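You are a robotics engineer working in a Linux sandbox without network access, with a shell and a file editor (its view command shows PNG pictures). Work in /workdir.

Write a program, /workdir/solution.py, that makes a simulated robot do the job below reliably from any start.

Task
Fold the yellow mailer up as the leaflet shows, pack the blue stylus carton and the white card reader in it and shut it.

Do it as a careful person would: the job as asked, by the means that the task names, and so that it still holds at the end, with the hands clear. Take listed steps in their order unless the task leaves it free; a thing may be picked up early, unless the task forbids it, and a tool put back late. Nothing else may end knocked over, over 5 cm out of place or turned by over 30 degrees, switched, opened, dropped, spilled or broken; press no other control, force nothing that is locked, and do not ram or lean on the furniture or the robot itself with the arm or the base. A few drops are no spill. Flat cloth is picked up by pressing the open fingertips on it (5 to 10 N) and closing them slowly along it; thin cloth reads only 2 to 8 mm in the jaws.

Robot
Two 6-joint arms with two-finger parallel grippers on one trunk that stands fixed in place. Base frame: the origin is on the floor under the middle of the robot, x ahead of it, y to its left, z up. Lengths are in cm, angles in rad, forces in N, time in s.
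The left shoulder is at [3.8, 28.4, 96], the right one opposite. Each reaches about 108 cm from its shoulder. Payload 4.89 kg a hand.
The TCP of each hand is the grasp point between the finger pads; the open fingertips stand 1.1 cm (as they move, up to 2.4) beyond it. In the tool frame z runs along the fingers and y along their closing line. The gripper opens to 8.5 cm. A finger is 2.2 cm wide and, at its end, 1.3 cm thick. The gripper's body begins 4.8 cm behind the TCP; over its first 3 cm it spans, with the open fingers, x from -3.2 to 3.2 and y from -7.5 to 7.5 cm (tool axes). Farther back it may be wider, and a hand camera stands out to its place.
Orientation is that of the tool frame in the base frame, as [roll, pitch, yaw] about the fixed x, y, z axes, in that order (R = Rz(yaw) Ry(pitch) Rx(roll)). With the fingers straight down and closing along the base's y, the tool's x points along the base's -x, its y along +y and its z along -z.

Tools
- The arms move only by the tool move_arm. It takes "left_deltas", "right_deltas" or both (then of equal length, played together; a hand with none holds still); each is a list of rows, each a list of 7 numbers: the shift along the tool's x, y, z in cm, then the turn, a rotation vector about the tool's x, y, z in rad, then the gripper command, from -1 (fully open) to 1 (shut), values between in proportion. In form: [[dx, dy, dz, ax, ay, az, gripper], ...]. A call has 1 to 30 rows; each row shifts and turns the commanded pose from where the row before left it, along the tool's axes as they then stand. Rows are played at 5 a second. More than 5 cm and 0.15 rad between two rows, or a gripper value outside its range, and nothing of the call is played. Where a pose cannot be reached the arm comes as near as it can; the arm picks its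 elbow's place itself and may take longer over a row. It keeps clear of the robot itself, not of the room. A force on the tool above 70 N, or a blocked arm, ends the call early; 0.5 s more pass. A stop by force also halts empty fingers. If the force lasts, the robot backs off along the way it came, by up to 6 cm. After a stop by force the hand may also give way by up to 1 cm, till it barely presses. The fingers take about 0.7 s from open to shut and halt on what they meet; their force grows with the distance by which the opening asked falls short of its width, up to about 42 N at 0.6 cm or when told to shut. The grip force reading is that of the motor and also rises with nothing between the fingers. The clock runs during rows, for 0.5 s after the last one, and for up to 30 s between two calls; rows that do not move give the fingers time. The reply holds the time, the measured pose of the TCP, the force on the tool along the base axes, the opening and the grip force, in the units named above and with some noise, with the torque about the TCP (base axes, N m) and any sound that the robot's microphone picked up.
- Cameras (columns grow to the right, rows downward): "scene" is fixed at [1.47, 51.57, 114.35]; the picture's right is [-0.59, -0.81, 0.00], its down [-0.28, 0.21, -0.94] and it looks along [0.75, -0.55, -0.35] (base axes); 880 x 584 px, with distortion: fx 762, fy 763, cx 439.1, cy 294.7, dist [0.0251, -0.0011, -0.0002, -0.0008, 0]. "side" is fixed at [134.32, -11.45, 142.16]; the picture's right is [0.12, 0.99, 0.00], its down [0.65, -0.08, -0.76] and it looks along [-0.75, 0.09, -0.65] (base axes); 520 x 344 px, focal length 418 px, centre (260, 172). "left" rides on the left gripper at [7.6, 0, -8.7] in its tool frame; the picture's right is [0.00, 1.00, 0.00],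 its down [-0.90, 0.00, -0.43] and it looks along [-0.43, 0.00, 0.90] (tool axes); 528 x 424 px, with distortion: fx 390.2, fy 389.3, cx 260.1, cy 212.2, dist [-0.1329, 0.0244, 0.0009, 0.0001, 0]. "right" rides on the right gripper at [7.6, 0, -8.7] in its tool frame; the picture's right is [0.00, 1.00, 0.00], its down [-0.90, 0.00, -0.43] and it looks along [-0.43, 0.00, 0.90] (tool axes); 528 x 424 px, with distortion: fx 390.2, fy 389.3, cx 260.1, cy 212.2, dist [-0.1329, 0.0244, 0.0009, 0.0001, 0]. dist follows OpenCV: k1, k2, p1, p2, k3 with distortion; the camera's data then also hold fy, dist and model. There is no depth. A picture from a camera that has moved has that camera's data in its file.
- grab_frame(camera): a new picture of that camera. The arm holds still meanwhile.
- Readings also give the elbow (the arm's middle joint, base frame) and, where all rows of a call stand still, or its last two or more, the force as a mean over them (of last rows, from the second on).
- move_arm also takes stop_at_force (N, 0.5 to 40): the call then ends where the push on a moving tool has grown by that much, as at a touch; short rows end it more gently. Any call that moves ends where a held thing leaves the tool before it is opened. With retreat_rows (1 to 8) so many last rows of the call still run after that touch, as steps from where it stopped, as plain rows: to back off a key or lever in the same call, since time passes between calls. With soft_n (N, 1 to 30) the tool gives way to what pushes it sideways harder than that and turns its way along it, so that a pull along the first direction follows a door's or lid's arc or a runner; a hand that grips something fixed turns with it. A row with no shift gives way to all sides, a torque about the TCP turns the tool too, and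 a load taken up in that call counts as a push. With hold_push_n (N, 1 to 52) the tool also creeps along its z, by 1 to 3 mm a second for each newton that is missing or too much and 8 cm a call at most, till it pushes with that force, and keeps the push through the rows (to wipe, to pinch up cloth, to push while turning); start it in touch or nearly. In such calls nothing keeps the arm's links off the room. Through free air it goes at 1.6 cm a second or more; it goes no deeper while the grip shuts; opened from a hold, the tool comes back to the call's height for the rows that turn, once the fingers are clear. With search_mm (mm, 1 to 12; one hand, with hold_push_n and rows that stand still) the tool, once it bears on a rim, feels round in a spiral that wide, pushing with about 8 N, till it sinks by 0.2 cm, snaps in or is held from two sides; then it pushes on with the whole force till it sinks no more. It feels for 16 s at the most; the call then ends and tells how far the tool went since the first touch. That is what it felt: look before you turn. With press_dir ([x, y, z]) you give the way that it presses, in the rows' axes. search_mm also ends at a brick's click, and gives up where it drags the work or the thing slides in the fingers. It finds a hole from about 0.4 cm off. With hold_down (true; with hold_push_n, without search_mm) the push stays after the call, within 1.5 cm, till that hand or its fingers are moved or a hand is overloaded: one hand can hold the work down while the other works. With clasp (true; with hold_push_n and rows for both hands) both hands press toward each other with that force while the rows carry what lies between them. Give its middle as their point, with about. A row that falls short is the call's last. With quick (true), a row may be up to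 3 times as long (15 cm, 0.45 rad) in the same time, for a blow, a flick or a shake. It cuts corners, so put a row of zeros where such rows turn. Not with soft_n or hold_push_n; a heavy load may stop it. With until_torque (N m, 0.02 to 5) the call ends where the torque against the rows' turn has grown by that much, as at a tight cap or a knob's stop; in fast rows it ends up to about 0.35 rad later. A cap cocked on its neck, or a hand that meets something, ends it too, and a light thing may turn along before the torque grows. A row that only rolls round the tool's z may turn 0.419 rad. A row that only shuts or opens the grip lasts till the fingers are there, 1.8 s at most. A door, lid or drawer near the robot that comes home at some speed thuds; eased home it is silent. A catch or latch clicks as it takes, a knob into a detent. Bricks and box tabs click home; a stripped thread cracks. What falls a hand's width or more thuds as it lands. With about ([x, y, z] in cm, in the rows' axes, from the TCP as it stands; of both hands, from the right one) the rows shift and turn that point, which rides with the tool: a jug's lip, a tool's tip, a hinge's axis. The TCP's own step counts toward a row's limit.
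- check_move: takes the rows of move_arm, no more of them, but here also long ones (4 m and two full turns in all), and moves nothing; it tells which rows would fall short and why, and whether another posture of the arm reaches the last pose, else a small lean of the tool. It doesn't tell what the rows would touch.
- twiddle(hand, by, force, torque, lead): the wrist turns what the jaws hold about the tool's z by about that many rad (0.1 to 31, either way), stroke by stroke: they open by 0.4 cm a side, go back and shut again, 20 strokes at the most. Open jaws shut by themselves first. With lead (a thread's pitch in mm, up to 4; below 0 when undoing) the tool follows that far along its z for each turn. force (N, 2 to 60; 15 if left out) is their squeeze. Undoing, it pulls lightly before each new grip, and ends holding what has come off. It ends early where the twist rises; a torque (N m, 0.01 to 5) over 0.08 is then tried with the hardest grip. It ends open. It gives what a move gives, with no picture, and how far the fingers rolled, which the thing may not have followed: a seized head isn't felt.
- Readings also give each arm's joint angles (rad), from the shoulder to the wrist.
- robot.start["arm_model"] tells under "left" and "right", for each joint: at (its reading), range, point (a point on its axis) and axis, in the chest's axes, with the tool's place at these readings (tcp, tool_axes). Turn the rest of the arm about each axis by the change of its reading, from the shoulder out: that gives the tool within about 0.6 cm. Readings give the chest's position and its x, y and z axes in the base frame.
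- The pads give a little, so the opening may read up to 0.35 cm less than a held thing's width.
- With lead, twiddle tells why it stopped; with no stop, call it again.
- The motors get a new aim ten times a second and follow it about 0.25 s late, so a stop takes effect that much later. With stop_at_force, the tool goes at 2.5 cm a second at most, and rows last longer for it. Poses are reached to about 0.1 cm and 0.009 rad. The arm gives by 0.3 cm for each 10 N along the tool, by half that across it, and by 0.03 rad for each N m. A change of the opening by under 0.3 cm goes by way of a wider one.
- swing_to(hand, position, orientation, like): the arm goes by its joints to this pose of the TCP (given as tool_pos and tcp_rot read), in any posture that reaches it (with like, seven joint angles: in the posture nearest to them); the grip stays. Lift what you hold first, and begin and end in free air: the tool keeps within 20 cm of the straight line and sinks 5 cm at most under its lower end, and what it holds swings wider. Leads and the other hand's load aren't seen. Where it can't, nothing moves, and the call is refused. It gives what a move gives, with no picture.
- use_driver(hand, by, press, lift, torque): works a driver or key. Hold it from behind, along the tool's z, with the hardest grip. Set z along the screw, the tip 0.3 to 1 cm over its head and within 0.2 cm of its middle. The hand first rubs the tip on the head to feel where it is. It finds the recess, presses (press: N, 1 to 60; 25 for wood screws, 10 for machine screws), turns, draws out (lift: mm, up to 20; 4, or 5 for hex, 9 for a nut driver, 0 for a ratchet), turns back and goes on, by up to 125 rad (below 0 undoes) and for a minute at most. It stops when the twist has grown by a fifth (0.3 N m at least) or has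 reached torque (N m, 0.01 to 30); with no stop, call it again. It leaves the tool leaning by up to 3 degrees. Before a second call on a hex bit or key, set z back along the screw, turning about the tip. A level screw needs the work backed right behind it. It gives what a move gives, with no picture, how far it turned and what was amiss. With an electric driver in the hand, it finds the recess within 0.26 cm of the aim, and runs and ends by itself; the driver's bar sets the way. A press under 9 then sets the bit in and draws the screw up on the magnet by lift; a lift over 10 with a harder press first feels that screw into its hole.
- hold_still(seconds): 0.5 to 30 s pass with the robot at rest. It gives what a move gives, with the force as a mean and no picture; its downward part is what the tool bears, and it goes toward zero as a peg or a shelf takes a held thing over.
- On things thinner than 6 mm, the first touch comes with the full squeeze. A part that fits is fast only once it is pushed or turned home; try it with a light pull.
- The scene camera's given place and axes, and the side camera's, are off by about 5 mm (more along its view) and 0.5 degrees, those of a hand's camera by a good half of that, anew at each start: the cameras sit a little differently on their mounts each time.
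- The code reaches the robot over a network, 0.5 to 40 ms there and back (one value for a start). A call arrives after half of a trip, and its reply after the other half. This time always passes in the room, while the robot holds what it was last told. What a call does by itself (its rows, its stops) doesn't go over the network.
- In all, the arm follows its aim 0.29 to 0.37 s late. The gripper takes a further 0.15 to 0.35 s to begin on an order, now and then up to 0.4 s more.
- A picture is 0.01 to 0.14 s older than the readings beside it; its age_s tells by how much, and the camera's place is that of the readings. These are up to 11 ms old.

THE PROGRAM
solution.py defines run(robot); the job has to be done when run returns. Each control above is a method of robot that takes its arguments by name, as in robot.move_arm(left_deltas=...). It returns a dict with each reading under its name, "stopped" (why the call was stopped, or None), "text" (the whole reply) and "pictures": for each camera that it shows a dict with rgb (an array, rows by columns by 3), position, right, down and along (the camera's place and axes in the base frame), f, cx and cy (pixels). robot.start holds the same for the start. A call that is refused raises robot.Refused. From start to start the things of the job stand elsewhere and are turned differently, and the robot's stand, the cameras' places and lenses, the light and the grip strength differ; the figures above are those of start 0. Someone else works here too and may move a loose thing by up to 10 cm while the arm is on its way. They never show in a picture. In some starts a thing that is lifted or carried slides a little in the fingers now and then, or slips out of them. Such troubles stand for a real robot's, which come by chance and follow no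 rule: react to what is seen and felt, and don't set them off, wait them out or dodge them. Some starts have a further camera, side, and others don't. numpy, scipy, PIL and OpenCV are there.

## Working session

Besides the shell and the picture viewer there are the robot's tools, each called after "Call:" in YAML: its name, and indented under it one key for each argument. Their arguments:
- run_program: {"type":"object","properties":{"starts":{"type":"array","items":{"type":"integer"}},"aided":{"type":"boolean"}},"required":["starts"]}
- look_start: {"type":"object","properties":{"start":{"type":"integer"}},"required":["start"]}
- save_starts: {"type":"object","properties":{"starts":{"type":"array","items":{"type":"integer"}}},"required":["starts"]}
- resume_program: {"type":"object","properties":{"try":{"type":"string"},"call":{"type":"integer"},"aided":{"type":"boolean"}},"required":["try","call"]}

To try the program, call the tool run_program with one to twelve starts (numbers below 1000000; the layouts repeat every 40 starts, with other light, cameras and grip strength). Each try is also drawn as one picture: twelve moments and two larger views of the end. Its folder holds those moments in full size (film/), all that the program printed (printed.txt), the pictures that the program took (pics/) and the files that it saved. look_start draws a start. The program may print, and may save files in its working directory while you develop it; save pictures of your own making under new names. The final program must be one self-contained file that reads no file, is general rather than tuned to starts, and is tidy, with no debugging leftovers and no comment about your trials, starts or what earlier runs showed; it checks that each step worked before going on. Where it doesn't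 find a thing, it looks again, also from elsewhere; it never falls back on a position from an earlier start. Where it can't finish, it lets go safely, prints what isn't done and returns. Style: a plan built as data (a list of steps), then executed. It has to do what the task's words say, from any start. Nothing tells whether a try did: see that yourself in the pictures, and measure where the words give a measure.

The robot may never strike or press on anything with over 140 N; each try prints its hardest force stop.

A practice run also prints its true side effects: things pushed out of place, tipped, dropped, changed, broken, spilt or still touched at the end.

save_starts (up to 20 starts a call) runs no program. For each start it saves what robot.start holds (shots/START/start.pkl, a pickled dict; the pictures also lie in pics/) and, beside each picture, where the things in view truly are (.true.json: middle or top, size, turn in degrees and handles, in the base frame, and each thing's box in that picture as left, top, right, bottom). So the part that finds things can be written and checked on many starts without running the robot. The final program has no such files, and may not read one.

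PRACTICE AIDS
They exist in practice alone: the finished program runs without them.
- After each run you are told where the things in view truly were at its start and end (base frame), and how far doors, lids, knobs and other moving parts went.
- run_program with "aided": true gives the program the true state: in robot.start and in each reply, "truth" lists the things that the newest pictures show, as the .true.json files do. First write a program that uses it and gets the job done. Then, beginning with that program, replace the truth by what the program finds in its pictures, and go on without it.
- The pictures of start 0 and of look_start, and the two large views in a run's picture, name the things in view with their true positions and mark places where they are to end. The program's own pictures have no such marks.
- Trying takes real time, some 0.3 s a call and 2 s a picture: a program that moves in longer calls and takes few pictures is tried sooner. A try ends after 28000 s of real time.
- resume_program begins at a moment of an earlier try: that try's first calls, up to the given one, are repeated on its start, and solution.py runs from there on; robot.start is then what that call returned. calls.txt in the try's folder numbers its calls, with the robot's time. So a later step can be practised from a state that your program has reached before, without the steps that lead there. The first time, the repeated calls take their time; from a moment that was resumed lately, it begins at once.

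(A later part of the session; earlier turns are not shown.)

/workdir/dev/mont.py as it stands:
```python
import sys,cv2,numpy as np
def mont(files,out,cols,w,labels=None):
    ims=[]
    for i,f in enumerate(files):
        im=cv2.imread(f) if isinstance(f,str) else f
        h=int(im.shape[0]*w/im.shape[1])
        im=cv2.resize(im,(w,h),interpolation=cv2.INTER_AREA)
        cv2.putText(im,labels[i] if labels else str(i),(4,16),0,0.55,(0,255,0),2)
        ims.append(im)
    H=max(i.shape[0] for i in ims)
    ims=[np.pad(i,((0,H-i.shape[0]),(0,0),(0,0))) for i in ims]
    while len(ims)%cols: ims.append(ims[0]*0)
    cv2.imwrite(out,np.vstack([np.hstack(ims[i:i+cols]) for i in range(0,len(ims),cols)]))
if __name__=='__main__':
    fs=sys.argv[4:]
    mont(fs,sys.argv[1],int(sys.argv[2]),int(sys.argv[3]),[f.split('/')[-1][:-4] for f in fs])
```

Call:
run_program:
  starts: [83,84,85,86,87]
  aided: false

```text
start 83: the program ran to its end; ended at 978 s after 394 calls; force stops 0; side effects: none; picture: runs/075_start83/film.png
truly, at the start (base frame, cm): yellow mailer middle [67.2, 19.0, 74.1], turned -148.0 degrees; blue stylus carton middle [94.3, 2.3, 74.8], turned -19.0 degrees; yellow mailer inside top [67.4, 18.6, 74.3], turned -148.0 degrees; white card reader middle [89.8, -6.5, 74.8], turned 111.0 degrees; yellow mailer right lid wing middle [67.2, 0.2, 74.1], turned to 0.0 degrees (shut 90.0, open 0.0); yellow mailer front wall middle [62.9, 25.8, 74.1], turned to 0.0 degrees (shut 90.0, open 0.0); yellow mailer right back ear middle [62.2, 6.6, 74.1], turned to 0.0 degrees (shut 90.0, open 0.0); yellow mailer right front ear middle [53.9, 20.1, 74.1], turned to -0.0 degrees (shut 90.0, open 0.0); yellow mailer tuck flap middle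 [79.5, -1.0, 74.1], turned to -0.0 degrees (shut 90.0, open 0.0); yellow mailer lid middle [75.5, 5.4, 74.1], turned to -0.0 degrees (shut 90.0, open 0.0); yellow mailer right inner wall middle [51.7, 9.4, 74.1], turned to -0.0 degrees (shut 90.0, open 0.0); yellow mailer left front ear middle [72.1, 31.3, 74.1], turned to -0.0 degrees (shut 90.0, open 0.0); yellow mailer right wall top middle [54.4, 11.1, 74.1], turned to -0.0 degrees (shut 90.0, open 0.0); yellow mailer right outer wall middle [57.2, 12.8, 74.1], turned to -0.0 degrees (shut 90.0, open 0.0); yellow mailer back wall middle [71.4, 12.1, 74.1], turned to -0.0 degrees (shut 90.0, open 0.0); yellow mailer left outer wall middle [77.2, 25.1, 74.1], turned to -0.0 degrees (shut 90.0, open 0.0)
truly, at the end (base frame, cm): yellow mailer middle [60.6, 16.0, 74.1], turned -87.0 degrees; blue stylus carton middle [59.1, 15.8, 75.1], turned 93.0 degrees; yellow mailer inside top [61.0, 16.0, 74.3], turned -87.0 degrees; white card reader middle [63.2, 16.3, 75.1], turned 93.0 degrees; yellow mailer left wall top middle [60.1, 24.5, 79.9], turned to 93.6 degrees (shut 90.0, open 0.0); yellow mailer right wall top middle [61.1, 7.5, 80.0], turned to 87.6 degrees (shut 90.0, open 0.0); yellow mailer left front ear middle [56.9, 24.3, 77.1], turned to 89.4 degrees (shut 90.0, open 0.0); yellow mailer right front ear middle [57.9, 7.3, 77.1], turned to 89.4 degrees (shut 90.0, open 0.0); yellow mailer left lid wing middle [60.2, 23.8, 77.6], turned to 88.9 degrees (shut 90.0, open 0.0); yellow mailer left outer wall middle [60.1, 24.9, 77.1], turned to 89.5 degrees (shut 90.0, open 0.0); yellow mailer left inner wall middle [60.1, 24.1, 77.1], turned to 85.6 degrees (shut 90.0, open 0.0); yellow mailer right lid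 wing middle [61.1, 8.3, 77.6], turned to 88.9 degrees (shut 90.0, open 0.0); yellow mailer right outer wall middle [61.1, 7.2, 77.1], turned to 89.5 degrees (shut 90.0, open 0.0); yellow mailer right inner wall middle [61.0, 7.9, 77.2], turned to 91.7 degrees (shut 90.0, open 0.0); yellow mailer lid middle [60.6, 16.0, 79.7], turned to 91.3 degrees (shut 90.0, open 0.0); yellow mailer left back ear middle [62.9, 24.7, 76.9], turned to 89.5 degrees (shut 90.0, open 0.0)
truly, parts that move: yellow mailer right lid wing turns from 90 (shut) to 0 (open) degrees: 0 at the start, -0.1 to 142.9 on the way, 88.9 at the end; yellow mailer front wall turns from 90 (shut) to 0 (open) degrees: 0 at the start, 0 to 157 on the way, 84.8 at the end; yellow mailer right back ear turns from 90 (shut) to 0 (open) degrees: 0 at the start, -20.9 to 153.7 on the way, 89.4 at the end; yellow mailer right front ear turns from 90 (shut) to 0 (open) degrees: -0 at the start, -64.4 to 154.2 on the way, 89.4 at the end; yellow mailer tuck flap turns from 90 (shut) to 0 (open) degrees: -0 at the start, -2.8 to 114.2 on the way, 88.1 at the end; yellow mailer lid turns from 90 (shut) to 0 (open) degrees: -0 at the start, -1.9 to 91.4 on the way, 91.3 at the end; yellow mailer right inner wall turns from 90 (shut) to 0 (open) degrees: -0 at the start, -0 to 132 on the way, 91.7 at the end; yellow mailer left front ear turns from 90 (shut) to 0 (open) degrees: -0 at the start, -64.4 to 156.2 on the way, 89.4 at the end
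pack the card reader: the card reader is not where it was seen
The mailer is folded, packed and shut.

start 84: the program ran to its end; ended at 945 s after 390 calls; force stops 0; side effects: none; picture: runs/075_start84/film.png
truly, at the start (base frame, cm): yellow mailer middle [77.4, 1.7, 74.1], turned -63.0 degrees; blue stylus carton middle [101.6, -16.5, 74.8], turned -175.0 degrees; yellow mailer inside top [77.7, 1.9, 74.3], turned -63.0 degrees; white card reader middle [91.7, -24.2, 74.8], turned 4.0 degrees; yellow mailer left inner wall middle [69.1, 17.8, 74.1], turned to -0.0 degrees (shut 90.0, open 0.0); yellow mailer left wall top middle [70.5, 15.0, 74.1], turned to -0.0 degrees (shut 90.0, open 0.0); yellow mailer left outer wall middle [72.0, 12.1, 74.1], turned to -0.0 degrees (shut 90.0, open 0.0); yellow mailer left front ear middle [65.4, 7.6, 74.1], turned to -0.0 degrees (shut 90.0, open 0.0); yellow mailer left back ear middle [79.5, 14.8, 74.1], turned to 0.0 degrees (shut 90.0, open 0.0); yellow mailer left lid wing middle [87.1, 17.7, 74.1], turned to 0.0 degrees (shut 90.0, open 0.0); yellow mailer front wall middle [70.3, -2.0, 74.1], turned to 0.0 degrees (shut 90.0, open 0.0); yellow mailer back wall middle [84.6, 5.4, 74.1], turned to -0.0 degrees (shut 90.0, open 0.0); yellow mailer right front ear middle [75.3, -11.5, 74.1], turned to -0.0 degrees (shut 90.0, open 0.0); magnifying glass middle [66.5, -56.6, 82.9], turned -131.0 degrees; yellow mailer lid middle [91.6, 9.0, 74.1], turned to -0.0 degrees (shut 90.0, open 0.0); yellow mailer right wall top middle [84.3, -11.6, 74.1], turned to -0.0 degrees (shut 90.0, open 0.0)
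truly, at the end (base frame, cm): yellow mailer middle [60.5, 14.3, 74.1], turned -88.0 degrees; blue stylus carton middle [58.7, 14.1, 75.1], turned -89.0 degrees; yellow mailer inside top [60.9, 14.3, 74.3], turned -88.0 degrees; white card reader middle [63.1, 14.6, 75.1], turned 92.0 degrees; yellow mailer right wall top middle [60.8, 5.7, 80.0], turned to 85.9 degrees (shut 90.0, open 0.0); yellow mailer left wall top middle [60.2, 22.8, 79.9], turned to 91.3 degrees (shut 90.0, open 0.0); yellow mailer right front ear middle [57.6, 5.6, 77.1], turned to 89.4 degrees (shut 90.0, open 0.0); yellow mailer left front ear middle [57.0, 22.7, 77.1], turned to 89.4 degrees (shut 90.0, open 0.0); yellow mailer right lid wing middle [60.8, 6.6, 77.6], turned to 90.0 degrees (shut 90.0, open 0.0); yellow mailer left lid wing middle [60.3, 21.9, 77.6], turned to 91.4 degrees (shut 90.0, open 0.0); yellow mailer right outer wall middle [60.8, 5.4, 77.1], turned to 89.5 degrees (shut 90.0, open 0.0); yellow mailer right inner wall middle [60.7, 6.1, 77.2], turned to 93.3 degrees (shut 90.0, open 0.0); yellow mailer left outer wall middle [60.2, 23.1, 77.1], turned to 89.5 degrees (shut 90.0, open 0.0); yellow mailer left inner wall middle [60.2, 22.4, 77.1], turned to 88.0 degrees (shut 90.0, open 0.0); yellow mailer lid middle [60.5, 14.3, 79.7], turned to 91.3 degrees (shut 90.0, open 0.0); yellow mailer front wall middle [55.0, 14.1, 77.0], turned to 84.3 degrees (shut 90.0, open 0.0)
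truly, parts that move: yellow mailer left inner wall turns from 90 (shut) to 0 (open) degrees: -0 at the start, -0 to 135.1 on the way, 88 at the end; yellow mailer left wall top turns from 90 (shut) to 0 (open) degrees: -0 at the start, -0.2 to 93 on the way, 91.3 at the end; yellow mailer left outer wall turns from 90 (shut) to 0 (open) degrees: -0 at the start, -0 to 90.5 on the way, 89.5 at the end; yellow mailer left front ear turns from 90 (shut) to 0 (open) degrees: -0 at the start, -69.2 to 156.5 on the way, 89.4 at the end; yellow mailer left back ear turns from 90 (shut) to 0 (open) degrees: 0 at the start, -23 to 154.8 on the way, 89.4 at the end; yellow mailer left lid wing turns from 90 (shut) to 0 (open) degrees: 0 at the start, 0 to 144.4 on the way, 91.4 at the end; yellow mailer front wall turns from 90 (shut) to 0 (open) degrees: 0 at the start, 0 to 158.4 on the way, 84.3 at the end; yellow mailer back wall turns from 90 (shut) to 0 (open) degrees: -0 at the start, -0 to 147.6 on the way, 91.3 at the end
The mailer is folded, packed and shut.

start 85: the program ran to its end; ended at 927 s after 376 calls; force stops 0; side effects: none; picture: runs/075_start85/film.png
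truly, at the start (base frame, cm): yellow mailer middle [63.9, 6.0, 74.1], turned -26.0 degrees; blue stylus carton middle [102.6, -7.3, 74.8], turned -114.0 degrees; yellow mailer inside top [64.1, 6.3, 74.3], turned -26.0 degrees; white card reader middle [87.1, 9.8, 74.8], turned -92.0 degrees; yellow mailer left lid wing middle [62.1, 24.6, 74.1], turned to 0.0 degrees (shut 90.0, open 0.0); yellow mailer lid middle [70.9, 20.3, 74.1], turned to -0.0 degrees (shut 90.0, open 0.0); yellow mailer tuck flap middle [74.2, 27.0, 74.1], turned to -0.0 degrees (shut 90.0, open 0.0); yellow mailer left back ear middle [57.7, 17.8, 74.1], turned to 0.0 degrees (shut 90.0, open 0.0); yellow mailer back wall middle [67.5, 13.2, 74.1], turned to -0.0 degrees (shut 90.0, open 0.0); yellow mailer right lid wing middle [79.7, 16.0, 74.1], turned to 0.0 degrees (shut 90.0, open 0.0); yellow mailer left outer wall middle [53.3, 11.1, 74.1], turned to -0.0 degrees (shut 90.0, open 0.0); yellow mailer right back ear middle [77.0, 8.3, 74.1], turned to 0.0 degrees (shut 90.0, open 0.0); yellow mailer left wall top middle [50.4, 12.6, 74.1], turned to -0.0 degrees (shut 90.0, open 0.0); yellow mailer left inner wall middle [47.6, 14.0, 74.1], turned to -0.0 degrees (shut 90.0, open 0.0); magnifying glass middle [66.5, -56.6, 82.9], turned -131.0 degrees; yellow mailer right outer wall middle [74.4, 0.8, 74.1], turned to -0.0 degrees (shut 90.0, open 0.0)
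truly, at the end (base frame, cm): yellow mailer middle [60.2, 13.9, 74.1], turned -88.0 degrees; blue stylus carton middle [59.0, 14.0, 75.1], turned -89.0 degrees; yellow mailer inside top [60.6, 13.9, 74.3], turned -88.0 degrees; white card reader middle [62.8, 13.9, 75.1], turned -88.0 degrees; yellow mailer right wall top middle [60.5, 5.4, 80.0], turned to 87.3 degrees (shut 90.0, open 0.0); yellow mailer left wall top middle [59.9, 22.4, 80.0], turned to 87.7 degrees (shut 90.0, open 0.0); yellow mailer right front ear middle [57.2, 5.3, 77.1], turned to 89.4 degrees (shut 90.0, open 0.0); yellow mailer left front ear middle [56.6, 22.3, 77.1], turned to 89.4 degrees (shut 90.0, open 0.0); yellow mailer right lid wing middle [60.5, 6.1, 77.6], turned to 88.9 degrees (shut 90.0, open 0.0); yellow mailer left lid wing middle [60.0, 21.6, 77.6], turned to 88.9 degrees (shut 90.0, open 0.0); yellow mailer right outer wall middle [60.5, 5.0, 77.1], turned to 89.5 degrees (shut 90.0, open 0.0); yellow mailer left outer wall middle [59.9, 22.7, 77.1], turned to 89.5 degrees (shut 90.0, open 0.0); yellow mailer right inner wall middle [60.5, 5.7, 77.2], turned to 92.0 degrees (shut 90.0, open 0.0); yellow mailer left inner wall middle [59.9, 22.0, 77.2], turned to 91.5 degrees (shut 90.0, open 0.0); yellow mailer lid middle [60.2, 13.9, 79.7], turned to 91.3 degrees (shut 90.0, open 0.0); yellow mailer front wall middle [54.7, 13.7, 77.0], turned to 83.5 degrees (shut 90.0, open 0.0)
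truly, parts that move: yellow mailer left lid wing turns from 90 (shut) to 0 (open) degrees: 0 at the start, 0 to 147.4 on the way, 88.9 at the end; yellow mailer lid turns from 90 (shut) to 0 (open) degrees: -0 at the start, -2.5 to 91.4 on the way, 91.3 at the end; yellow mailer tuck flap turns from 90 (shut) to 0 (open) degrees: -0 at the start, -2.7 to 113.9 on the way, 88.1 at the end; yellow mailer left back ear turns from 90 (shut) to 0 (open) degrees: 0 at the start, -21.7 to 155.4 on the way, 89.4 at the end; yellow mailer back wall turns from 90 (shut) to 0 (open) degrees: -0 at the start, -0.1 to 147.2 on the way, 91.3 at the end; yellow mailer right lid wing turns from 90 (shut) to 0 (open) degrees: 0 at the start, -0.1 to 146.1 on the way, 88.9 at the end; yellow mailer left outer wall turns from 90 (shut) to 0 (open) degrees: -0 at the start, -0 to 90.5 on the way, 89.5 at the end; yellow mailer right back ear turns from 90 (shut) to 0 (open) degrees: 0 at the start, -21.7 to 150.9 on the way, 89.4 at the end
The mailer is folded, packed and shut.

start 86: the program ran to its end; ended at 907 s after 380 calls; force stops 0; side effects: none; picture: runs/075_start86/film.png
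truly, at the start (base frame, cm): yellow mailer middle [69.1, 7.2, 74.1], turned -77.0 degrees; blue stylus carton middle [88.8, -19.3, 74.8], turned -16.0 degrees; yellow mailer inside top [69.5, 7.3, 74.3], turned -77.0 degrees; white card reader middle [98.9, 0.0, 74.8], turned -175.0 degrees; yellow mailer left inner wall middle [64.9, 24.8, 74.1], turned to -0.0 degrees (shut 90.0, open 0.0); yellow mailer left wall top middle [65.7, 21.7, 74.1], turned to -0.0 degrees (shut 90.0, open 0.0); yellow mailer left outer wall middle [66.4, 18.6, 74.1], turned to -0.0 degrees (shut 90.0, open 0.0); yellow mailer left front ear middle [59.0, 15.8, 74.1], turned to -0.0 degrees (shut 90.0, open 0.0); yellow mailer left back ear middle [74.3, 19.4, 74.1], turned to 0.0 degrees (shut 90.0, open 0.0); yellow mailer front wall middle [61.3, 5.3, 74.1], turned to 0.0 degrees (shut 90.0, open 0.0); yellow mailer left lid wing middle [82.4, 20.4, 74.1], turned to 0.0 degrees (shut 90.0, open 0.0); yellow mailer back wall middle [77.0, 9.0, 74.1], turned to -0.0 degrees (shut 90.0, open 0.0); yellow mailer right front ear middle [63.9, -5.1, 74.1], turned to -0.0 degrees (shut 90.0, open 0.0); yellow mailer right inner wall middle [73.3, -10.5, 74.1], turned to -0.0 degrees (shut 90.0, open 0.0); yellow mailer right wall top middle [72.6, -7.4, 74.1], turned to -0.0 degrees (shut 90.0, open 0.0); yellow mailer lid middle [84.6, 10.9, 74.1], turned to -0.0 degrees (shut 90.0, open 0.0)
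truly, at the end (base frame, cm): yellow mailer middle [59.6, 15.1, 74.1], turned -84.0 degrees; blue stylus carton middle [58.1, 15.0, 75.1], turned 96.0 degrees; yellow mailer inside top [60.0, 15.2, 74.3], turned -84.0 degrees; white card reader middle [62.2, 15.3, 75.1], turned -83.0 degrees; yellow mailer left wall top middle [58.7, 23.6, 79.9], turned to 93.4 degrees (shut 90.0, open 0.0); yellow mailer right wall top middle [60.5, 6.7, 80.0], turned to 87.2 degrees (shut 90.0, open 0.0); yellow mailer right front ear middle [57.4, 6.3, 77.1], turned to 89.4 degrees (shut 90.0, open 0.0); yellow mailer left front ear middle [55.6, 23.3, 77.1], turned to 89.4 degrees (shut 90.0, open 0.0); yellow mailer left lid wing middle [58.9, 22.7, 77.6], turned to 92.6 degrees (shut 90.0, open 0.0); yellow mailer left outer wall middle [58.7, 23.9, 77.1], turned to 89.5 degrees (shut 90.0, open 0.0); yellow mailer right lid wing middle [60.5, 7.4, 77.6], turned to 88.9 degrees (shut 90.0, open 0.0); yellow mailer left inner wall middle [58.8, 23.2, 77.1], turned to 85.9 degrees (shut 90.0, open 0.0); yellow mailer right outer wall middle [60.5, 6.3, 77.1], turned to 89.5 degrees (shut 90.0, open 0.0); yellow mailer right inner wall middle [60.5, 7.0, 77.2], turned to 92.0 degrees (shut 90.0, open 0.0); yellow mailer lid middle [59.7, 15.1, 79.7], turned to 91.3 degrees (shut 90.0, open 0.0); yellow mailer left back ear middle [61.6, 23.9, 76.9], turned to 89.5 degrees (shut 90.0, open 0.0)
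truly, parts that move: yellow mailer left inner wall turns from 90 (shut) to 0 (open) degrees: -0 at the start, -0.1 to 136.3 on the way, 85.9 at the end; yellow mailer left wall top turns from 90 (shut) to 0 (open) degrees: -0 at the start, -0.1 to 94.7 on the way, 93.4 at the end; yellow mailer left outer wall turns from 90 (shut) to 0 (open) degrees: -0 at the start, -0 to 90.5 on the way, 89.5 at the end; yellow mailer left front ear turns from 90 (shut) to 0 (open) degrees: -0 at the start, -64.6 to 159.9 on the way, 89.4 at the end; yellow mailer left back ear turns from 90 (shut) to 0 (open) degrees: 0 at the start, -24.1 to 157.4 on the way, 89.5 at the end; yellow mailer front wall turns from 90 (shut) to 0 (open) degrees: 0 at the start, 0 to 157.1 on the way, 84.7 at the end; yellow mailer left lid wing turns from 90 (shut) to 0 (open) degrees: 0 at the start, 0 to 145.8 on the way, 92.6 at the end; yellow mailer back wall turns from 90 (shut) to 0 (open) degrees: -0 at the start, -0 to 148.1 on the way, 91.3 at the end
The mailer is folded, packed and shut.

start 87: the program ran to its end; ended at 881 s after 365 calls; force stops 0; side effects: none; picture: runs/075_start87/film.png
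truly, at the start (base frame, cm): yellow mailer middle [64.1, -1.9, 74.1], turned -51.0 degrees; blue stylus carton middle [100.8, -3.8, 74.8], turned -48.0 degrees; yellow mailer inside top [64.4, -1.6, 74.3], turned -51.0 degrees; white card reader middle [89.0, -19.4, 74.8], turned 102.0 degrees; yellow mailer left inner wall middle [52.6, 12.1, 74.1], turned to -0.0 degrees (shut 90.0, open 0.0); yellow mailer left wall top middle [54.6, 9.7, 74.1], turned to -0.0 degrees (shut 90.0, open 0.0); yellow mailer left outer wall middle [56.6, 7.2, 74.1], turned to -0.0 degrees (shut 90.0, open 0.0); yellow mailer left back ear middle [63.4, 11.4, 74.1], turned to 0.0 degrees (shut 90.0, open 0.0); yellow mailer right inner wall middle [75.6, -15.9, 74.1], turned to -0.0 degrees (shut 90.0, open 0.0); yellow mailer left lid wing middle [70.2, 15.8, 74.1], turned to 0.0 degrees (shut 90.0, open 0.0); yellow mailer right front ear middle [64.8, -15.2, 74.1], turned to -0.0 degrees (shut 90.0, open 0.0); yellow mailer left front ear middle [51.2, 1.4, 74.1], turned to -0.0 degrees (shut 90.0, open 0.0); yellow mailer right wall top middle [73.6, -13.5, 74.1], turned to -0.0 degrees (shut 90.0, open 0.0); yellow mailer right outer wall middle [71.5, -11.0, 74.1], turned to -0.0 degrees (shut 90.0, open 0.0); magnifying glass middle [62.9, -60.1, 82.9], turned -131.0 degrees; yellow mailer back wall middle [70.3, 3.2, 74.1], turned to -0.0 degrees (shut 90.0, open 0.0)
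truly, at the end (base frame, cm): yellow mailer middle [56.9, 10.4, 74.1], turned -85.0 degrees; blue stylus carton middle [55.7, 10.2, 75.1], turned 93.0 degrees; yellow mailer inside top [57.3, 10.5, 74.3], turned -85.0 degrees; white card reader middle [59.6, 10.9, 75.1], turned 95.0 degrees; yellow mailer right wall top middle [57.6, 2.0, 80.0], turned to 87.5 degrees (shut 90.0, open 0.0); yellow mailer left wall top middle [56.2, 18.9, 79.9], turned to 92.6 degrees (shut 90.0, open 0.0); yellow mailer right front ear middle [54.4, 1.7, 77.1], turned to 89.4 degrees (shut 90.0, open 0.0); yellow mailer left front ear middle [53.0, 18.7, 77.1], turned to 89.4 degrees (shut 90.0, open 0.0); yellow mailer right lid wing middle [57.6, 2.7, 77.6], turned to 88.9 degrees (shut 90.0, open 0.0); yellow mailer right outer wall middle [57.6, 1.6, 77.1], turned to 89.5 degrees (shut 90.0, open 0.0); yellow mailer right inner wall middle [57.6, 2.3, 77.2], turned to 91.8 degrees (shut 90.0, open 0.0); yellow mailer left lid wing middle [56.4, 18.2, 77.6], turned to 88.9 degrees (shut 90.0, open 0.0); yellow mailer left outer wall middle [56.2, 19.3, 77.1], turned to 89.5 degrees (shut 90.0, open 0.0); yellow mailer lid middle [56.9, 10.4, 79.7], turned to 91.3 degrees (shut 90.0, open 0.0); yellow mailer left inner wall middle [56.2, 18.6, 77.1], turned to 86.7 degrees (shut 90.0, open 0.0); yellow mailer front wall middle [51.5, 10.0, 77.0], turned to 84.4 degrees (shut 90.0, open 0.0)
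truly, parts that move: yellow mailer left inner wall turns from 90 (shut) to 0 (open) degrees: -0 at the start, -0 to 136.2 on the way, 86.7 at the end; yellow mailer left wall top turns from 90 (shut) to 0 (open) degrees: -0 at the start, -0.3 to 93.8 on the way, 92.6 at the end; yellow mailer left outer wall turns from 90 (shut) to 0 (open) degrees: -0 at the start, -0 to 90.5 on the way, 89.5 at the end; yellow mailer left back ear turns from 90 (shut) to 0 (open) degrees: 0 at the start, -23.7 to 157.3 on the way, 89.5 at the end; yellow mailer right inner wall turns from 90 (shut) to 0 (open) degrees: -0 at the start, -0 to 137.7 on the way, 91.8 at the end; yellow mailer left lid wing turns from 90 (shut) to 0 (open) degrees: 0 at the start, 0 to 144.4 on the way, 88.9 at the end; yellow mailer right front ear turns from 90 (shut) to 0 (open) degrees: -0 at the start, -68.2 to 155.7 on the way, 89.4 at the end; yellow mailer left front ear turns from 90 (shut) to 0 (open) degrees: -0 at the start, -68.2 to 157.8 on the way, 89.4 at the end
The mailer is folded, packed and shut.
```

```bash
cd /workdir && cmp solution.py runs/075_start87/solution.py && cmp solution.py runs/074_start78/solution.py && cmp solution.py dev/sol_074.py && echo same; ls runs/075_start83/film; ls runs/075_start83/pics | tr '\n' ' ' | cut -c1-3000; echo; grep -n "not where it was seen" -B30 -A25 solution.py | sed -n 1,110p
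python3 - <<'E'
from PIL import Image
import glob
runs=sorted(glob.glob('runs/07[45]_start*'))
W,H=640,400
im=Image.new('RGB',(W*3,H*4//1))
tiles=[]
for r in runs:
    f=sorted(glob.glob(r+'/film/*'))
    tiles.append(f[-1])
print(tiles)
E
```

```text
same
00_0s.png
01_40s.png
02_89s.png
03_114s.png
04_162s.png
05_233s.png
06_330s.png
07_459s.png
08_639s.png
09_750s.png
10_878s.png
11_978s.png
000_left.json 000_left.png 000_right.json 000_right.png 000_scene.json 000_scene.png 000_side.json 000_side.png 002_left.json 002_left.png 003_right.json 003_right.png 006_right.json 006_right.png 009_left.json 009_left.png 010_right.json 010_right.png 013_right.json 013_right.png 023_right.json 023_right.png 025_left.json 025_left.png 026_right.json 026_right.png 034_left.json 034_left.png 035_right.json 035_right.png 044_left.json 044_left.png 045_right.json 045_right.png 053_left.json 053_left.png 054_right.json 054_right.png 055_left.json 055_left.png 057_right.json 057_right.png 058_left.json 058_left.png 061_left.json 061_left.png 063_left.json 063_left.png 066_left.json 066_left.png 071_right.json 071_right.png 073_right.json 073_right.png 076_right.json 076_right.png 078_right.json 078_right.png 085_left.json 085_left.png 086_right.json 086_right.png 092_right.json 092_right.png 100_right.json 100_right.png 117_left.json 117_left.png 118_right.json 118_right.png 124_left.json 124_left.png 131_left.json 131_left.png 150_left.json 150_left.png 169_left.json 169_left.png 170_right.json 170_right.png 176_right.json 176_right.png 192_left.json 192_left.png 193_right.json 193_right.png 199_left.json 199_left.png 214_left.json 214_left.png 215_right.json 215_right.png 221_left.json 221_left.png 229_left.json 229_left.png 235_left.json 235_left.png 257_left.json 257_left.png 258_right.json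 258_right.png 264_right.json 264_right.png 270_right.json 270_right.png 291_left.json 291_left.png 292_right.json 292_right.png 294_right.json 294_right.png 299_left.json 299_left.png 301_right.json 301_right.png 308_right.json 308_right.png 314_right.json 314_right.png 316_left.json 316_left.png 317_right.json 317_right.png 319_right.json 319_right.png 326_left.json 326_left.png 327_right.json 327_right.png 330_right.json 330_right.png 332_right.json 332_right.png 338_right.json 338_right.png 344_left.json 344_left.png 351_right.json 351_right.png 353_left.json 353_left.png 354_right.json 354_right.png 358_left.json 358_left.png 367_left.json 367_left.png 368_right.json 368_right.png 373_left.json 373_left.png 387_left.json 387_left.png 388_right.json 388_right.png 393_right.json 393_right.png 407_left.json 407_left.png 408_right.json 408_right.png 410_right.json 410_right.png 422_right.json 422_right.png 426_right.json 426_right.png 428_left.json 428_left.png 429_right.json 429_right.png 434_right.json 434_right.png 447_left.json 447_left.png 448_right.json 448_right.png 

1122-        """The mailer's poses on the next leg to the bench: first across, then turning."""
1123-        middle, yaw = vec(0, 6, 0), self.mailer.yaw
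1124-        start, end = self.mailer.point(middle), self.bench.point(middle)
1125-        swing = np.clip(wrap(self.bench.yaw - yaw), -65, 65) * (norm(end - start) < 5)
1126-        return [Mailer(start + share * (end - start) - turn(Z, yaw + share * swing) @ middle,
1127-                       yaw + share * swing, self.mailer.folds) for share in np.linspace(0, 1.2, 13)]
1128-
1129-    def sliding_tips(self, heading):
1130-        """Where the fingertips bear on the mailer to slide it, while it is turned by heading."""
1131-        if max(self.mailer.folds.values()) > LIFTED:
1132-            points = {side: self.mailer.spot(("top", side), 0.35, -1.5)[0] if self.rolled(side)
1133-                      else vec(11.5 * side, -0.8, CARD) for side in NAME}
1134-            return {side: tips_on(points[side], Z, lean(8, -12, 0, side)) for side in NAME}
1135-        pairs = [((11.5, 0), (-11.5, 0)), ((11, 8), (-11, -2)), ((6.5, 14), (-7, -7)),
1136-                 ((0, 16), (0, -7.5)), ((-6.5, 14), (7, -7)), ((-11, 8), (11, -2))]
1137-        pair = max(pairs + [pair[::-1] for pair in pairs],
1138-                   key=lambda pair: heading[1, :2] @ unit(np.subtract(*pair)))
1139-        return {side: tips_at(vec(*point, CARD), heading.T @ turn(Z, -90) @ UPRIGHT)
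1140-                for side, point in zip((LEFT, RIGHT), pair)}
1141-
1142-    def slide(self, poses):
1143-        """Slides the mailer along these poses under the fingertips of both hands."""
1144-        tips, first, last = self.sliding_tips(poses[len(poses) // 2].R), poses[0], poses[-1]
1145-
1146-        def paths(*stages):
1147-            return {side: [at.to_base(shifted(tips[side], height * Z)) for at, height in stages]
1148-                    for side in NAME}
1149-
1150-        self.rig.travel(paths((first, 12), (first, 2.5)))
1151-        if not self.rig.feel(paths((first, -2)), 5):
1152:            raise Failed("the mailer is not where it was seen")
1153-        level = np.mean([first.to_own(self.rig.pose(side)).p[2] - tips[side].p[2] for side in NAME])
1154-        self.rig.play(paths(*((at, level - 0.5) for at in (first, *poses, last))), 1.2)
1155-        self.rig.travel(paths((last, 3)), BRISK)
1156-        self.mailer = poses[-3]
1157-
1158-    def lay_square(self):
1159-        for _ in range(8):
1160-            if self.lies_square():
1161-                return
1162-            self.make_room(np.vstack([at.footprint() for at in self.next_slide()[::2]]), 1.5)
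1163-            self.slide(self.next_slide())
1164-            self.look()
1165-
1166-    def calibrate(self):
1167-        """Feels the table's height and learns from the flat blank how the cameras sit."""
1168-        views, levels = [], []
1169-        self.rest(LEFT, RIGHT)
1170-        for side in NAME:
1171-            views.append(self.eyes.view(side))
1172-            for twist, distance in ((100, 32), (10, 25), (-80, 32)):
1173-                pose = viewing(vec(8 * side, 6, 0), lean(0, 5, twist, side), distance)
1174-                self.rig.travel(self.in_base(side, [pose]), slack=VIEW_SLACK)
1175-                views.append(self.eyes.view(side))
1176-            tips = tips_at((2 * side, 2, 0), UPRIGHT)
1177-            self.travel(side, shifted(tips, 10 * Z), shifted(tips, 2.5 * Z))
1178-            if not self.rig.feel(self.in_base(side, [shifted(tips, -2 * Z)]), 4, 0.3):
1179:                raise Failed("the table is not where it was seen")
1180-            levels.append(self.rig.pose(side).p[2] - tip_reach(0) - CARD)
1181-            self.rest(side)
1182-        if np.ptp(levels) > 0.35:
1183-            raise Failed("the hands felt different heights")
1184-        self.bench.origin[2] = self.mailer.origin[2] = np.mean(levels)
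1185-        for item, place in self.places.items():
1186-            place.middle[2] = np.mean(levels) + item.size[2]
1187-        self.mailer = self.eyes.calibrate(views, self.mailer)
1188-
1189-    def reaching(self, point, lean_from):
1190-        """An orientation for the right hand at point, leaning out as far as the reach needs."""
1191-        ahead, aside = point[:2] - RIGHT_ARM_BASE
1192-        beyond = np.clip(reach_to(point), lean_from, FULL_REACH) - lean_from
1193-        return turn(Z, np.degrees(np.arctan2(aside, ahead)) - 90) @ lean(0, -2.25 * beyond)
1194-
1195-    def awkwardness(self, middle):
1196-        """How far a thing here is beyond the right hand's easy reach or too near the raised lid."""
1197-        wing = self.bench.point(vec(12.5, 6, 0))
1198-        return max(reach_to(middle) - EASY_REACH, 21 - norm(middle[:2] - wing[:2]))
1199-
1200-    def way_aside(self, item, keep_off, room):
1201-        """Shifts that take a thing, round what is in its way, to a free and handy place."""
1202-        middle, shape = self.places[item].middle[:2], footprint(item, self.places[item])
1203-        other = next(cKDTree(footprint(*pair)) for pair in self.places.items() if pair[0] != item)
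1204-        mailer, keep_off = cKDTree(self.mailer.footprint()), cKDTree(keep_off)
--
1207-            """To the other thing, the mailer, the table's edge and the limit of reach."""
1208-            moved = shape + shift
1209-            return vec(other.query(moved)[0].min(), mailer.query(moved)[0].min(),
1210-                       ((moved - self.corner) @ unit(vec(1, 1))).min(),
1211-                       105 - reach_to(middle + shift))
1212-
1213-        def drawback(shift):
1214-            lacks = vec(4.5 - other.query(shape + shift)[0].min(),
1215-                        room + 1.5 - keep_off.query(shape + shift)[0].min(),
1216-                        middle[1] + shift[1] - self.corner[1] + 8,
1217-                        self.awkwardness(middle + shift) + 1.5)
1218-            return np.maximum(0, lacks) @ (10, 10, 10, 15)
1219-
1220-        least = np.minimum(2, gaps((0, 0)) - 0.2)
1221-        frontier, ways = [(0.0, [(0, 0)])], {}
1222-        while frontier and frontier[0][0] < 50:
1223-            length, way = heapq.heappop(frontier)
1224-            if way[-1] not in ways and (gaps(way[-1]) >= least).all():
1225-                ways[way[-1]] = length + drawback(way[-1]), way
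1226-                for step in itertools.product((-2, 0, 2), repeat=2):
1227-                    longer = way + [tuple(np.add(way[-1], step))]
1228-                    heapq.heappush(frontier, (length + norm(step), longer))
1229-        return [vec(*shift, 0) for shift in min(ways.values())[1]]
1230-
1231-    def drag(self, item, touch, way):
1232-        """Sets the fingertips on a thing and draws it along by the shifts in way."""
['runs/074_start78/film/11_917s.png', 'runs/074_start79/film/11_983s.png', 'runs/074_start80/film/11_929s.png', 'runs/074_start81/film/11_977s.png', 'runs/074_start82/film/11_948s.png', 'runs/075_start83/film/11_978s.png', 'runs/075_start84/film/11_945s.png', 'runs/075_start85/film/11_927s.png', 'runs/075_start86/film/11_907s.png', 'runs/075_start87/film/11_881s.png']
```

```bash
cd /workdir && python3 dev/mont.py dev/ends_074.png 4 400 $(ls runs/074_start*/film/11_* runs/075_start*/film/11_*) && python3 dev/mont.py dev/r83.png 4 400 runs/075_start83/pics/{314_right,317_right,319_right,327_right,330_right,332_right,338_right,351_right}.png runs/075_start83/pics/354_right.png runs/075_start83/film/08_639s.png runs/075_start83/film/09_750s.png; sed -n 1519,1665p solution.py
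```

```text
    """Lays the carton along the front of the tray and the reader behind it."""

    def inspect(self, item):
        """Looks into the tray for a thing; tells whether it lies there."""
        self.rest(LEFT)
        self.travel(RIGHT, OVER_TRAY)
        view, middle = self.eyes.view(RIGHT), self.mailer.origin + (CARD + item.size[2]) * Z
        place = spotted([view], item, middle, middle, TRAY_RADIUS - 0.5)
        if item == CARTON and carton_hides_rim(view, self.mailer):
            place = None
        self.stowed.pop(item, None)
        self.jolted = False
        if place:
            self.places[item] = place
            self.stowed[item] = Place(self.mailer.R.T @ (place.middle - self.mailer.origin),
                                      wrap(place.yaw - self.mailer.yaw, 180))
        return place is not None

    def check_grip(self, item):
        if not self.rig.has_grip():
            raise Failed(f"the {item.name} is not in the fingers")

    def grasp(self, item, pose, room):
        """Comes down round a thing, shuts the fingers on it and checks that they have it."""
        wide = opened(pose, min(OPEN, pose.width + room))
        self.rig.travel({RIGHT: [shifted(wide, 12 * Z), shifted(wide, 3.5 * Z)]})
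        if self.rig.feel({RIGHT: [wide]}, 6):
            raise Failed(f"the {item.name} has moved")
        self.rig.play({RIGHT: [opened(pose, 0)] * 6}, SLOW)
        self.rig.adopt(RIGHT)
        self.rig.taken_at = pose
        self.check_grip(item)

    def pick_up(self, item, by_ends, back, grip):
        """Takes a thing by its ends or its sides, with the fingertips grip above the table."""
        place = self.find(item)
        for _ in range(3):
            if self.awkwardness(place.middle) > 0:
                self.draw_aside(item, self.mailer.footprint(), 6)
                place = self.find(item)
        if self.awkwardness(place.middle) > 2:
            raise Failed(f"the {item.name} is out of reach")
        R = turn(Z, wrap(place.yaw + 90 * by_ends, 180) - 90) @ lean(0, back)
        width = item.size[0 if by_ends else 1]
        self.grasp(item, tips_at(place.middle + (grip - item.size[2]) * Z, R, width), 3)
        self.rig.travel({RIGHT: [shifted(self.rig.aim[RIGHT], 2 * Z)]}, BRISK)
        self.check_grip(item)

    def take_from_wall(self, grip):
        """Takes the carton again if it has slipped onto the right wall; tells whether it had."""
        views = []
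        for pose in (OVER_TRAY, REST[RIGHT]):
            self.travel(RIGHT, pose)
            views.append(self.eyes.view(RIGHT))
        if not (found := propped_carton(views, self.mailer)):
            return False
        middle, R = found
        _, width, height = CARTON.size
        pose = tips_at(middle + (grip - height / 2) * R[:, 2], R @ lean(0, 0, 90), width)
        self.grasp(CARTON, self.mailer.to_base(pose), 2.2)
        self.rig.travel({RIGHT: [shifted(self.rig.aim[RIGHT], 4 * Z)]}, BRISK)
        return True

    def bring_over(self, item, v, R, height):
        """Carries a thing to above its place in the tray; gives the pose in which to let it go."""
        self.glance(LEFT)
        self.carried.add(item)
        goal = opened(tips_at((0, v, CARD + height), R, self.rig.taken_at.width), 0)
        way = [(21.5, 7 - v, 3), (16.5, 2 - v, 7), (13, -0.7, 7), (0, -0.7, 7)]
        way = [shift for shift in way if shift[0] < norm(self.aim(RIGHT).p[:2]) + 2]
        try:  # between the lid's wing and the table's edge, so that nothing can fall to the floor
            self.travel(RIGHT, *(shifted(goal, vec(*shift)) for shift in way), speed=3)
        finally:
            self.places[item] = self.places[item]._replace(middle=self.rig.pose(RIGHT).p)
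        self.check_grip(item)
        return goal

    def release(self, goal):
        """Lowers the held thing to goal, or until it touches, and opens the fingers a little."""
        self.rig.feel(self.in_base(RIGHT, [shifted(goal, 1.2 * Z), goal, goal]), 5)
        loose = opened(self.aim(RIGHT), self.rig.taken_at.width + 0.6)
        self.rig.taken_at = None
        self.stroke(RIGHT, [loose] * 4)
        self.travel(RIGHT, shifted(loose, vec(0, -0.3, 7)), shifted(loose, vec(0, -3, 12)),
                    speed=BRISK)

    def carton_into_tray(self):
        grip = 0.6
        if not (CARTON in self.carried and self.take_from_wall(grip)):
            self.pick_up(CARTON, False, 0, grip)
        goal = self.bring_over(CARTON, -0.8, lean(0, 0, 90), 1.6)
        depth = tip_reach(CARTON.size[1]) + grip
        offset = carton_offset(self.eyes.view(RIGHT), self.rig.pose(RIGHT), depth)
        if offset is None or abs(offset) > 2.5:
            raise Failed("the carton sits badly in the fingers")
        goal = shifted(goal, -offset * X)
        self.travel(RIGHT, shifted(goal, vec(0, -0.3, 6.5)), speed=BRISK)
        self.release(goal)

    def centre_carton(self):
        """Draws the carton to the middle of the tray, clear of where wings and tuck flap go."""
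        u, v, z = self.stowed[CARTON].middle
        rim = tips_on(vec(-7.6, -2.5, 6.05), Z, lean(32, -10, 90, LEFT))
        self.travel(LEFT, shifted(rim, vec(-4, -2, 9)), shifted(rim, 2 * Z))
        self.land(LEFT, rim, 25)
        touch = self.mailer.to_base(tips_on(vec(u + 1.5, max(v, -2.4), z), Z, lean(10, -15)))
        way = self.mailer.R @ vec(-u - 0.15 * np.sign(u), max(0, -1.5 - v), 0)
        self.drag(CARTON, touch, [share * way for share in np.linspace(0, 1, 5)])
        self.rest(RIGHT)
        self.leave(LEFT)
        self.glance(RIGHT)

    def nudge_carton(self):
        """Pushes the carton toward the front wall, to leave room for the reader behind it."""
        def pushing(v, height):
            return tips_at((0, v + 1.05, height), lean(0, -17), 5)

        behind = min(3, self.stowed[CARTON].middle[1] + 2.6)
        self.travel(RIGHT, pushing(-1, 12), pushing(behind, 6), speed=BRISK)
        self.ease(RIGHT, pushing(behind, 1))
        self.stroke(RIGHT, [pushing(0.3, 1)] * 2, 0.4)
        self.travel(RIGHT, pushing(1, 1), pushing(-1, 12), speed=BRISK)

    def carton_room(self):
        """How far the carton in the tray keeps from where the wings and the tuck flap come down."""
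        (u, v, _), yaw = self.stowed[CARTON]
        across, deep, _ = np.abs(turn(Z, yaw)) @ CARTON.size / 2
        return min(7.55 - abs(u) - across, 4.7 + v - deep)

    def settle_carton(self):
        if not self.inspect(CARTON):
            raise Failed("the carton is not in the tray")
        if self.carton_room() < 0.45:
            self.centre_carton()
            self.inspect(CARTON)

    def carton_lies_clear(self):
        return CARTON in self.stowed and not self.jolted and self.carton_room() > 0.25

    def pack_carton(self):
        if not (CARTON in self.carried and self.inspect(CARTON)):
            self.carton_into_tray()
        self.settle_carton()
        if CARTON in self.stowed:
            self.nudge_carton()
            self.inspect(CARTON)
```

View /workdir/dev/ends_074.png

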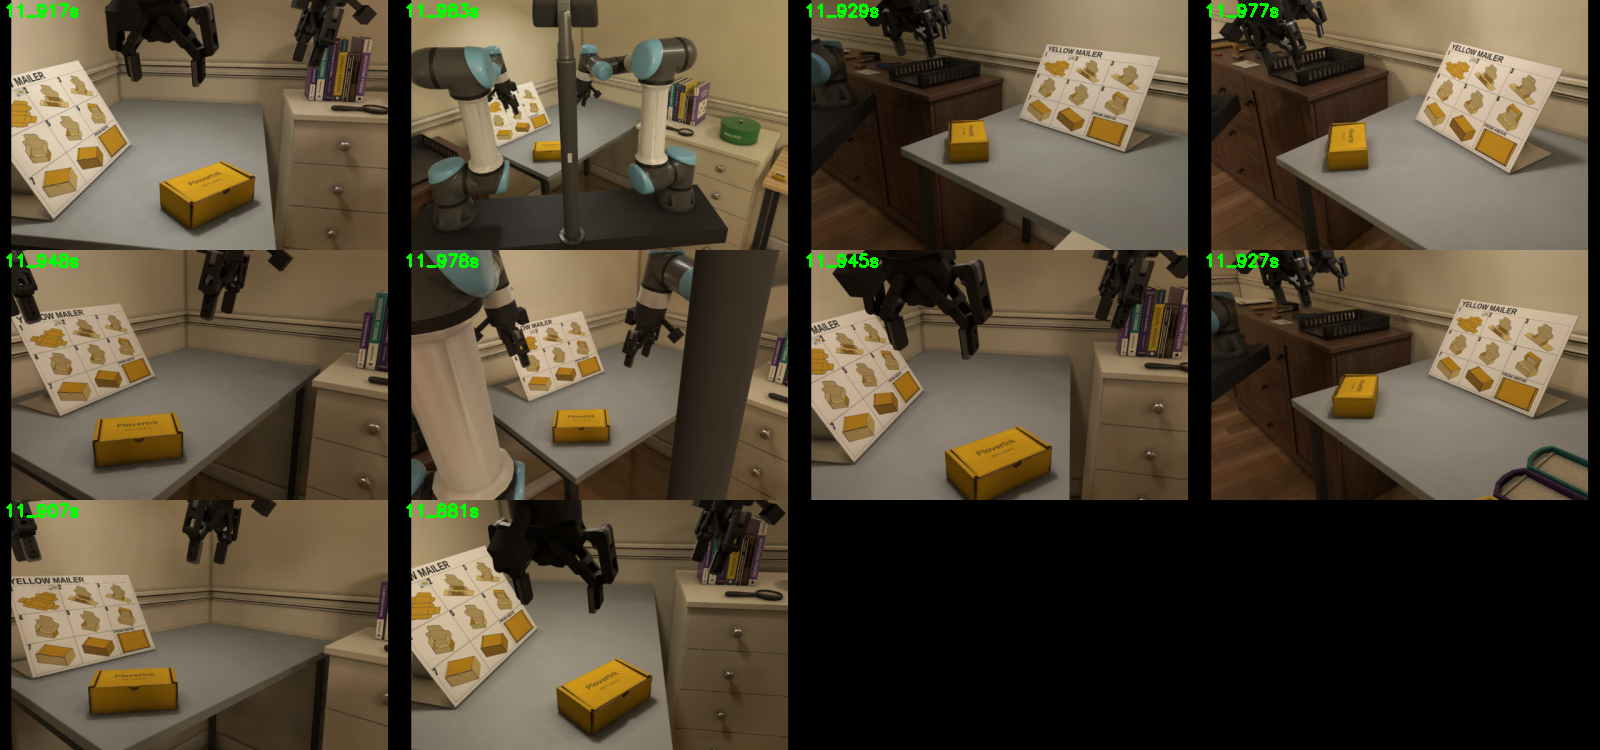

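View /workdir/dev/r83.png

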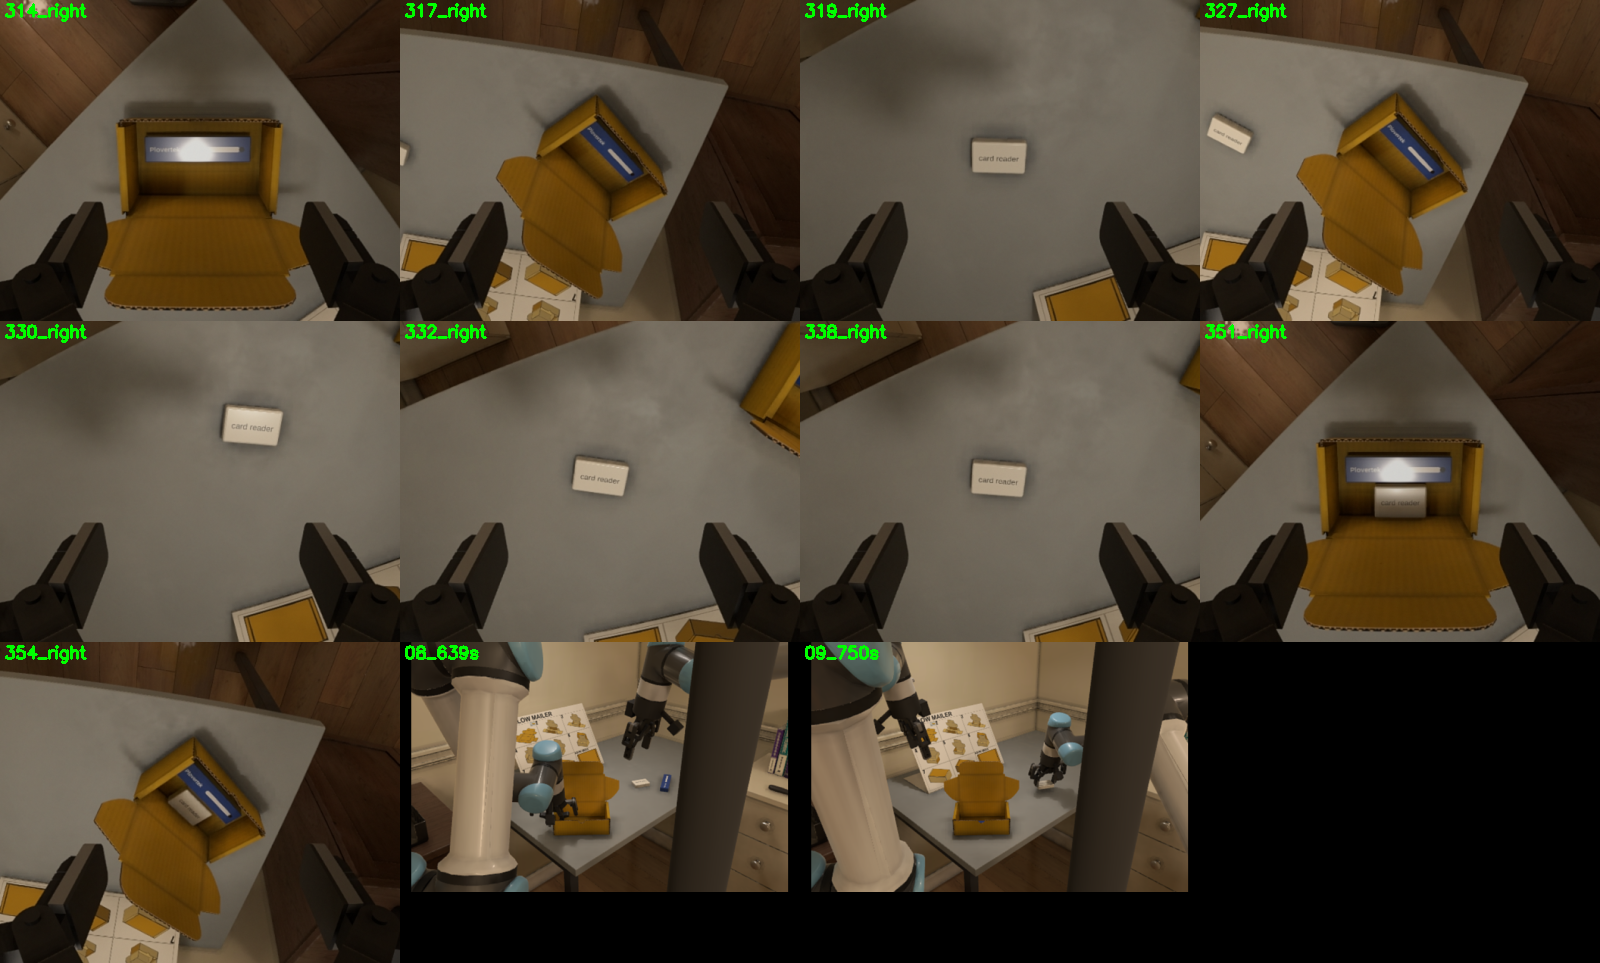

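```bash
cd /workdir && grep -n "#" solution.py | cut -c1-140; grep -n "print(" solution.py; sed -n 1,30p solution.py; python3 -m pyflakes solution.py 2>&1 | head
```

```text
27:# ---------------------------------------------------------------- geometry
80:# ---------------------------------------------------------------- the gripper
138:# ---------------------------------------------------------------- the mailer
141:TRAY_RADIUS = 6.5  # a thing this near the mailer's middle lies in its tray
253:# ---------------------------------------------------------------- the things to pack
268:# ---------------------------------------------------------------- moving the arms
270:FAST, BRISK, SLOW, CREEP = 4.5, 1.5, 0.7, 0.2  # cm a row
288:        self.clicks = 0  # how many the microphone has picked up
289:        self.taken_at = None  # while the right hand carries a thing, the pose in which it took it
290:        self.bearing = None  # the hand that has been set down to go on pressing
385:# ---------------------------------------------------------------- pictures
469:# ---------------------------------------------------------------- matching the mailer
708:# ---------------------------------------------------------------- the table and the things
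710:# How much a thing must stand out in the tray, where glare can whiten the carton, and on the table.
869:# ---------------------------------------------------------------- working at the mailer
876:VIEW_SLACK = 8  # a hand may fall this far short of a place from which it only looks
877:LIFTED = 17  # a flap folded this far has room for a finger under it
906:        self.corner = None  # the table's corner nearest to the robot
907:        self.bench = None  # the blank as it should lie for the work
909:        self.places = {}  # where the things were last seen
910:        self.stowed = {}  # the same in the mailer's frame, for those seen in its tray
911:        self.carried = set()  # the things that have been on their way to the tray
912:        self.jolted = False  # whether the lid has been worked on since the last look into the tray
913:        self.holder = None  # the hand that last took hold of the mailer
914:        self.pinches = dict.fromkeys(NAME, 0)  # how often each wing has been squeezed
1061:# ---------------------------------------------------------------- laying out
1278:# ---------------------------------------------------------------- folding the tray
1468:            before = shifted(lifting(0), vec(5 * side, 3.5, 0))  # keeps the camera near the table
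1474:        else:  # the wall has been rolled and has sprung back
1516:# ---------------------------------------------------------------- packing
1589:        try:  # between the lid's wing and the table's edge, so that nothing can fall to the floor
1692:# ---------------------------------------------------------------- shutting
1761:        give = ramp(self.fold("lid"), (10, 45), (4, 12))  # a slack lid lets the back wall give way
1781:        bending = (*span(44, 48, 0.8), *span(48, 54, 0.4), *[54] * 5)  # the fingers lag behind
1809:# ---------------------------------------------------------------- the plan
1823:# "usual" holds the angles at which a step leaves the creases that it bends. It is done when
1824:# those under "least" are seen folded that far and its check, if it has one, holds.
244:    def footprint(self):
262:def footprint(item, place):
980:        for item in self.crowding(seen.footprint(), 14):
988:                if item not in self.stowed and tree.query(footprint(item, place))[0].min() < room]
1162:            self.make_room(np.vstack([at.footprint() for at in self.next_slide()[::2]]), 1.5)
1202:        middle, shape = self.places[item].middle[:2], footprint(item, self.places[item])
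1203:        other = next(cKDTree(footprint(*pair)) for pair in self.places.items() if pair[0] != item)
1204:        mailer, keep_off = cKDTree(self.mailer.footprint()), cKDTree(keep_off)
1260:                self.draw_aside(item, np.vstack([keep_off, self.bench.footprint()]), max(room, 5))
1265:        self.make_room(self.mailer.footprint(), 6)
1268:        return not self.crowding(self.mailer.footprint(), 3.5)
1275:            self.make_room(self.mailer.footprint(), 3)
1557:                self.draw_aside(item, self.mailer.footprint(), 6)
1885:        print(f"{step.title}: {mishap}")
1906:            print(f"Stopped. Not done: {'; '.join(rest.title for rest in PLAN[number:])}.")
1908:    print("The mailer is folded, packed and shut.")
"""Fold a roll-end mailer, pack a stylus carton and a card reader in it, and shut it.

The mailer's frame: u across it (to its right), v from the front wall toward the lid, z up
from the table. Lengths are in cm, and angles in degrees unless they go to the robot.
"""
import copy
import functools
import heapq
import itertools
import re
from collections import namedtuple

import cv2
import numpy as np
from scipy.spatial import cKDTree
from scipy.spatial.transform import Rotation

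X, Y, Z = np.eye(3)
LEFT, RIGHT = -1, 1
NAME = {LEFT: "left", RIGHT: "right"}


class Failed(Exception):
    """A step cannot be brought to a good end."""


# ---------------------------------------------------------------- geometry

def vec(*values):
    return np.array(values, float)
python3.13: No module named pyflakes
```

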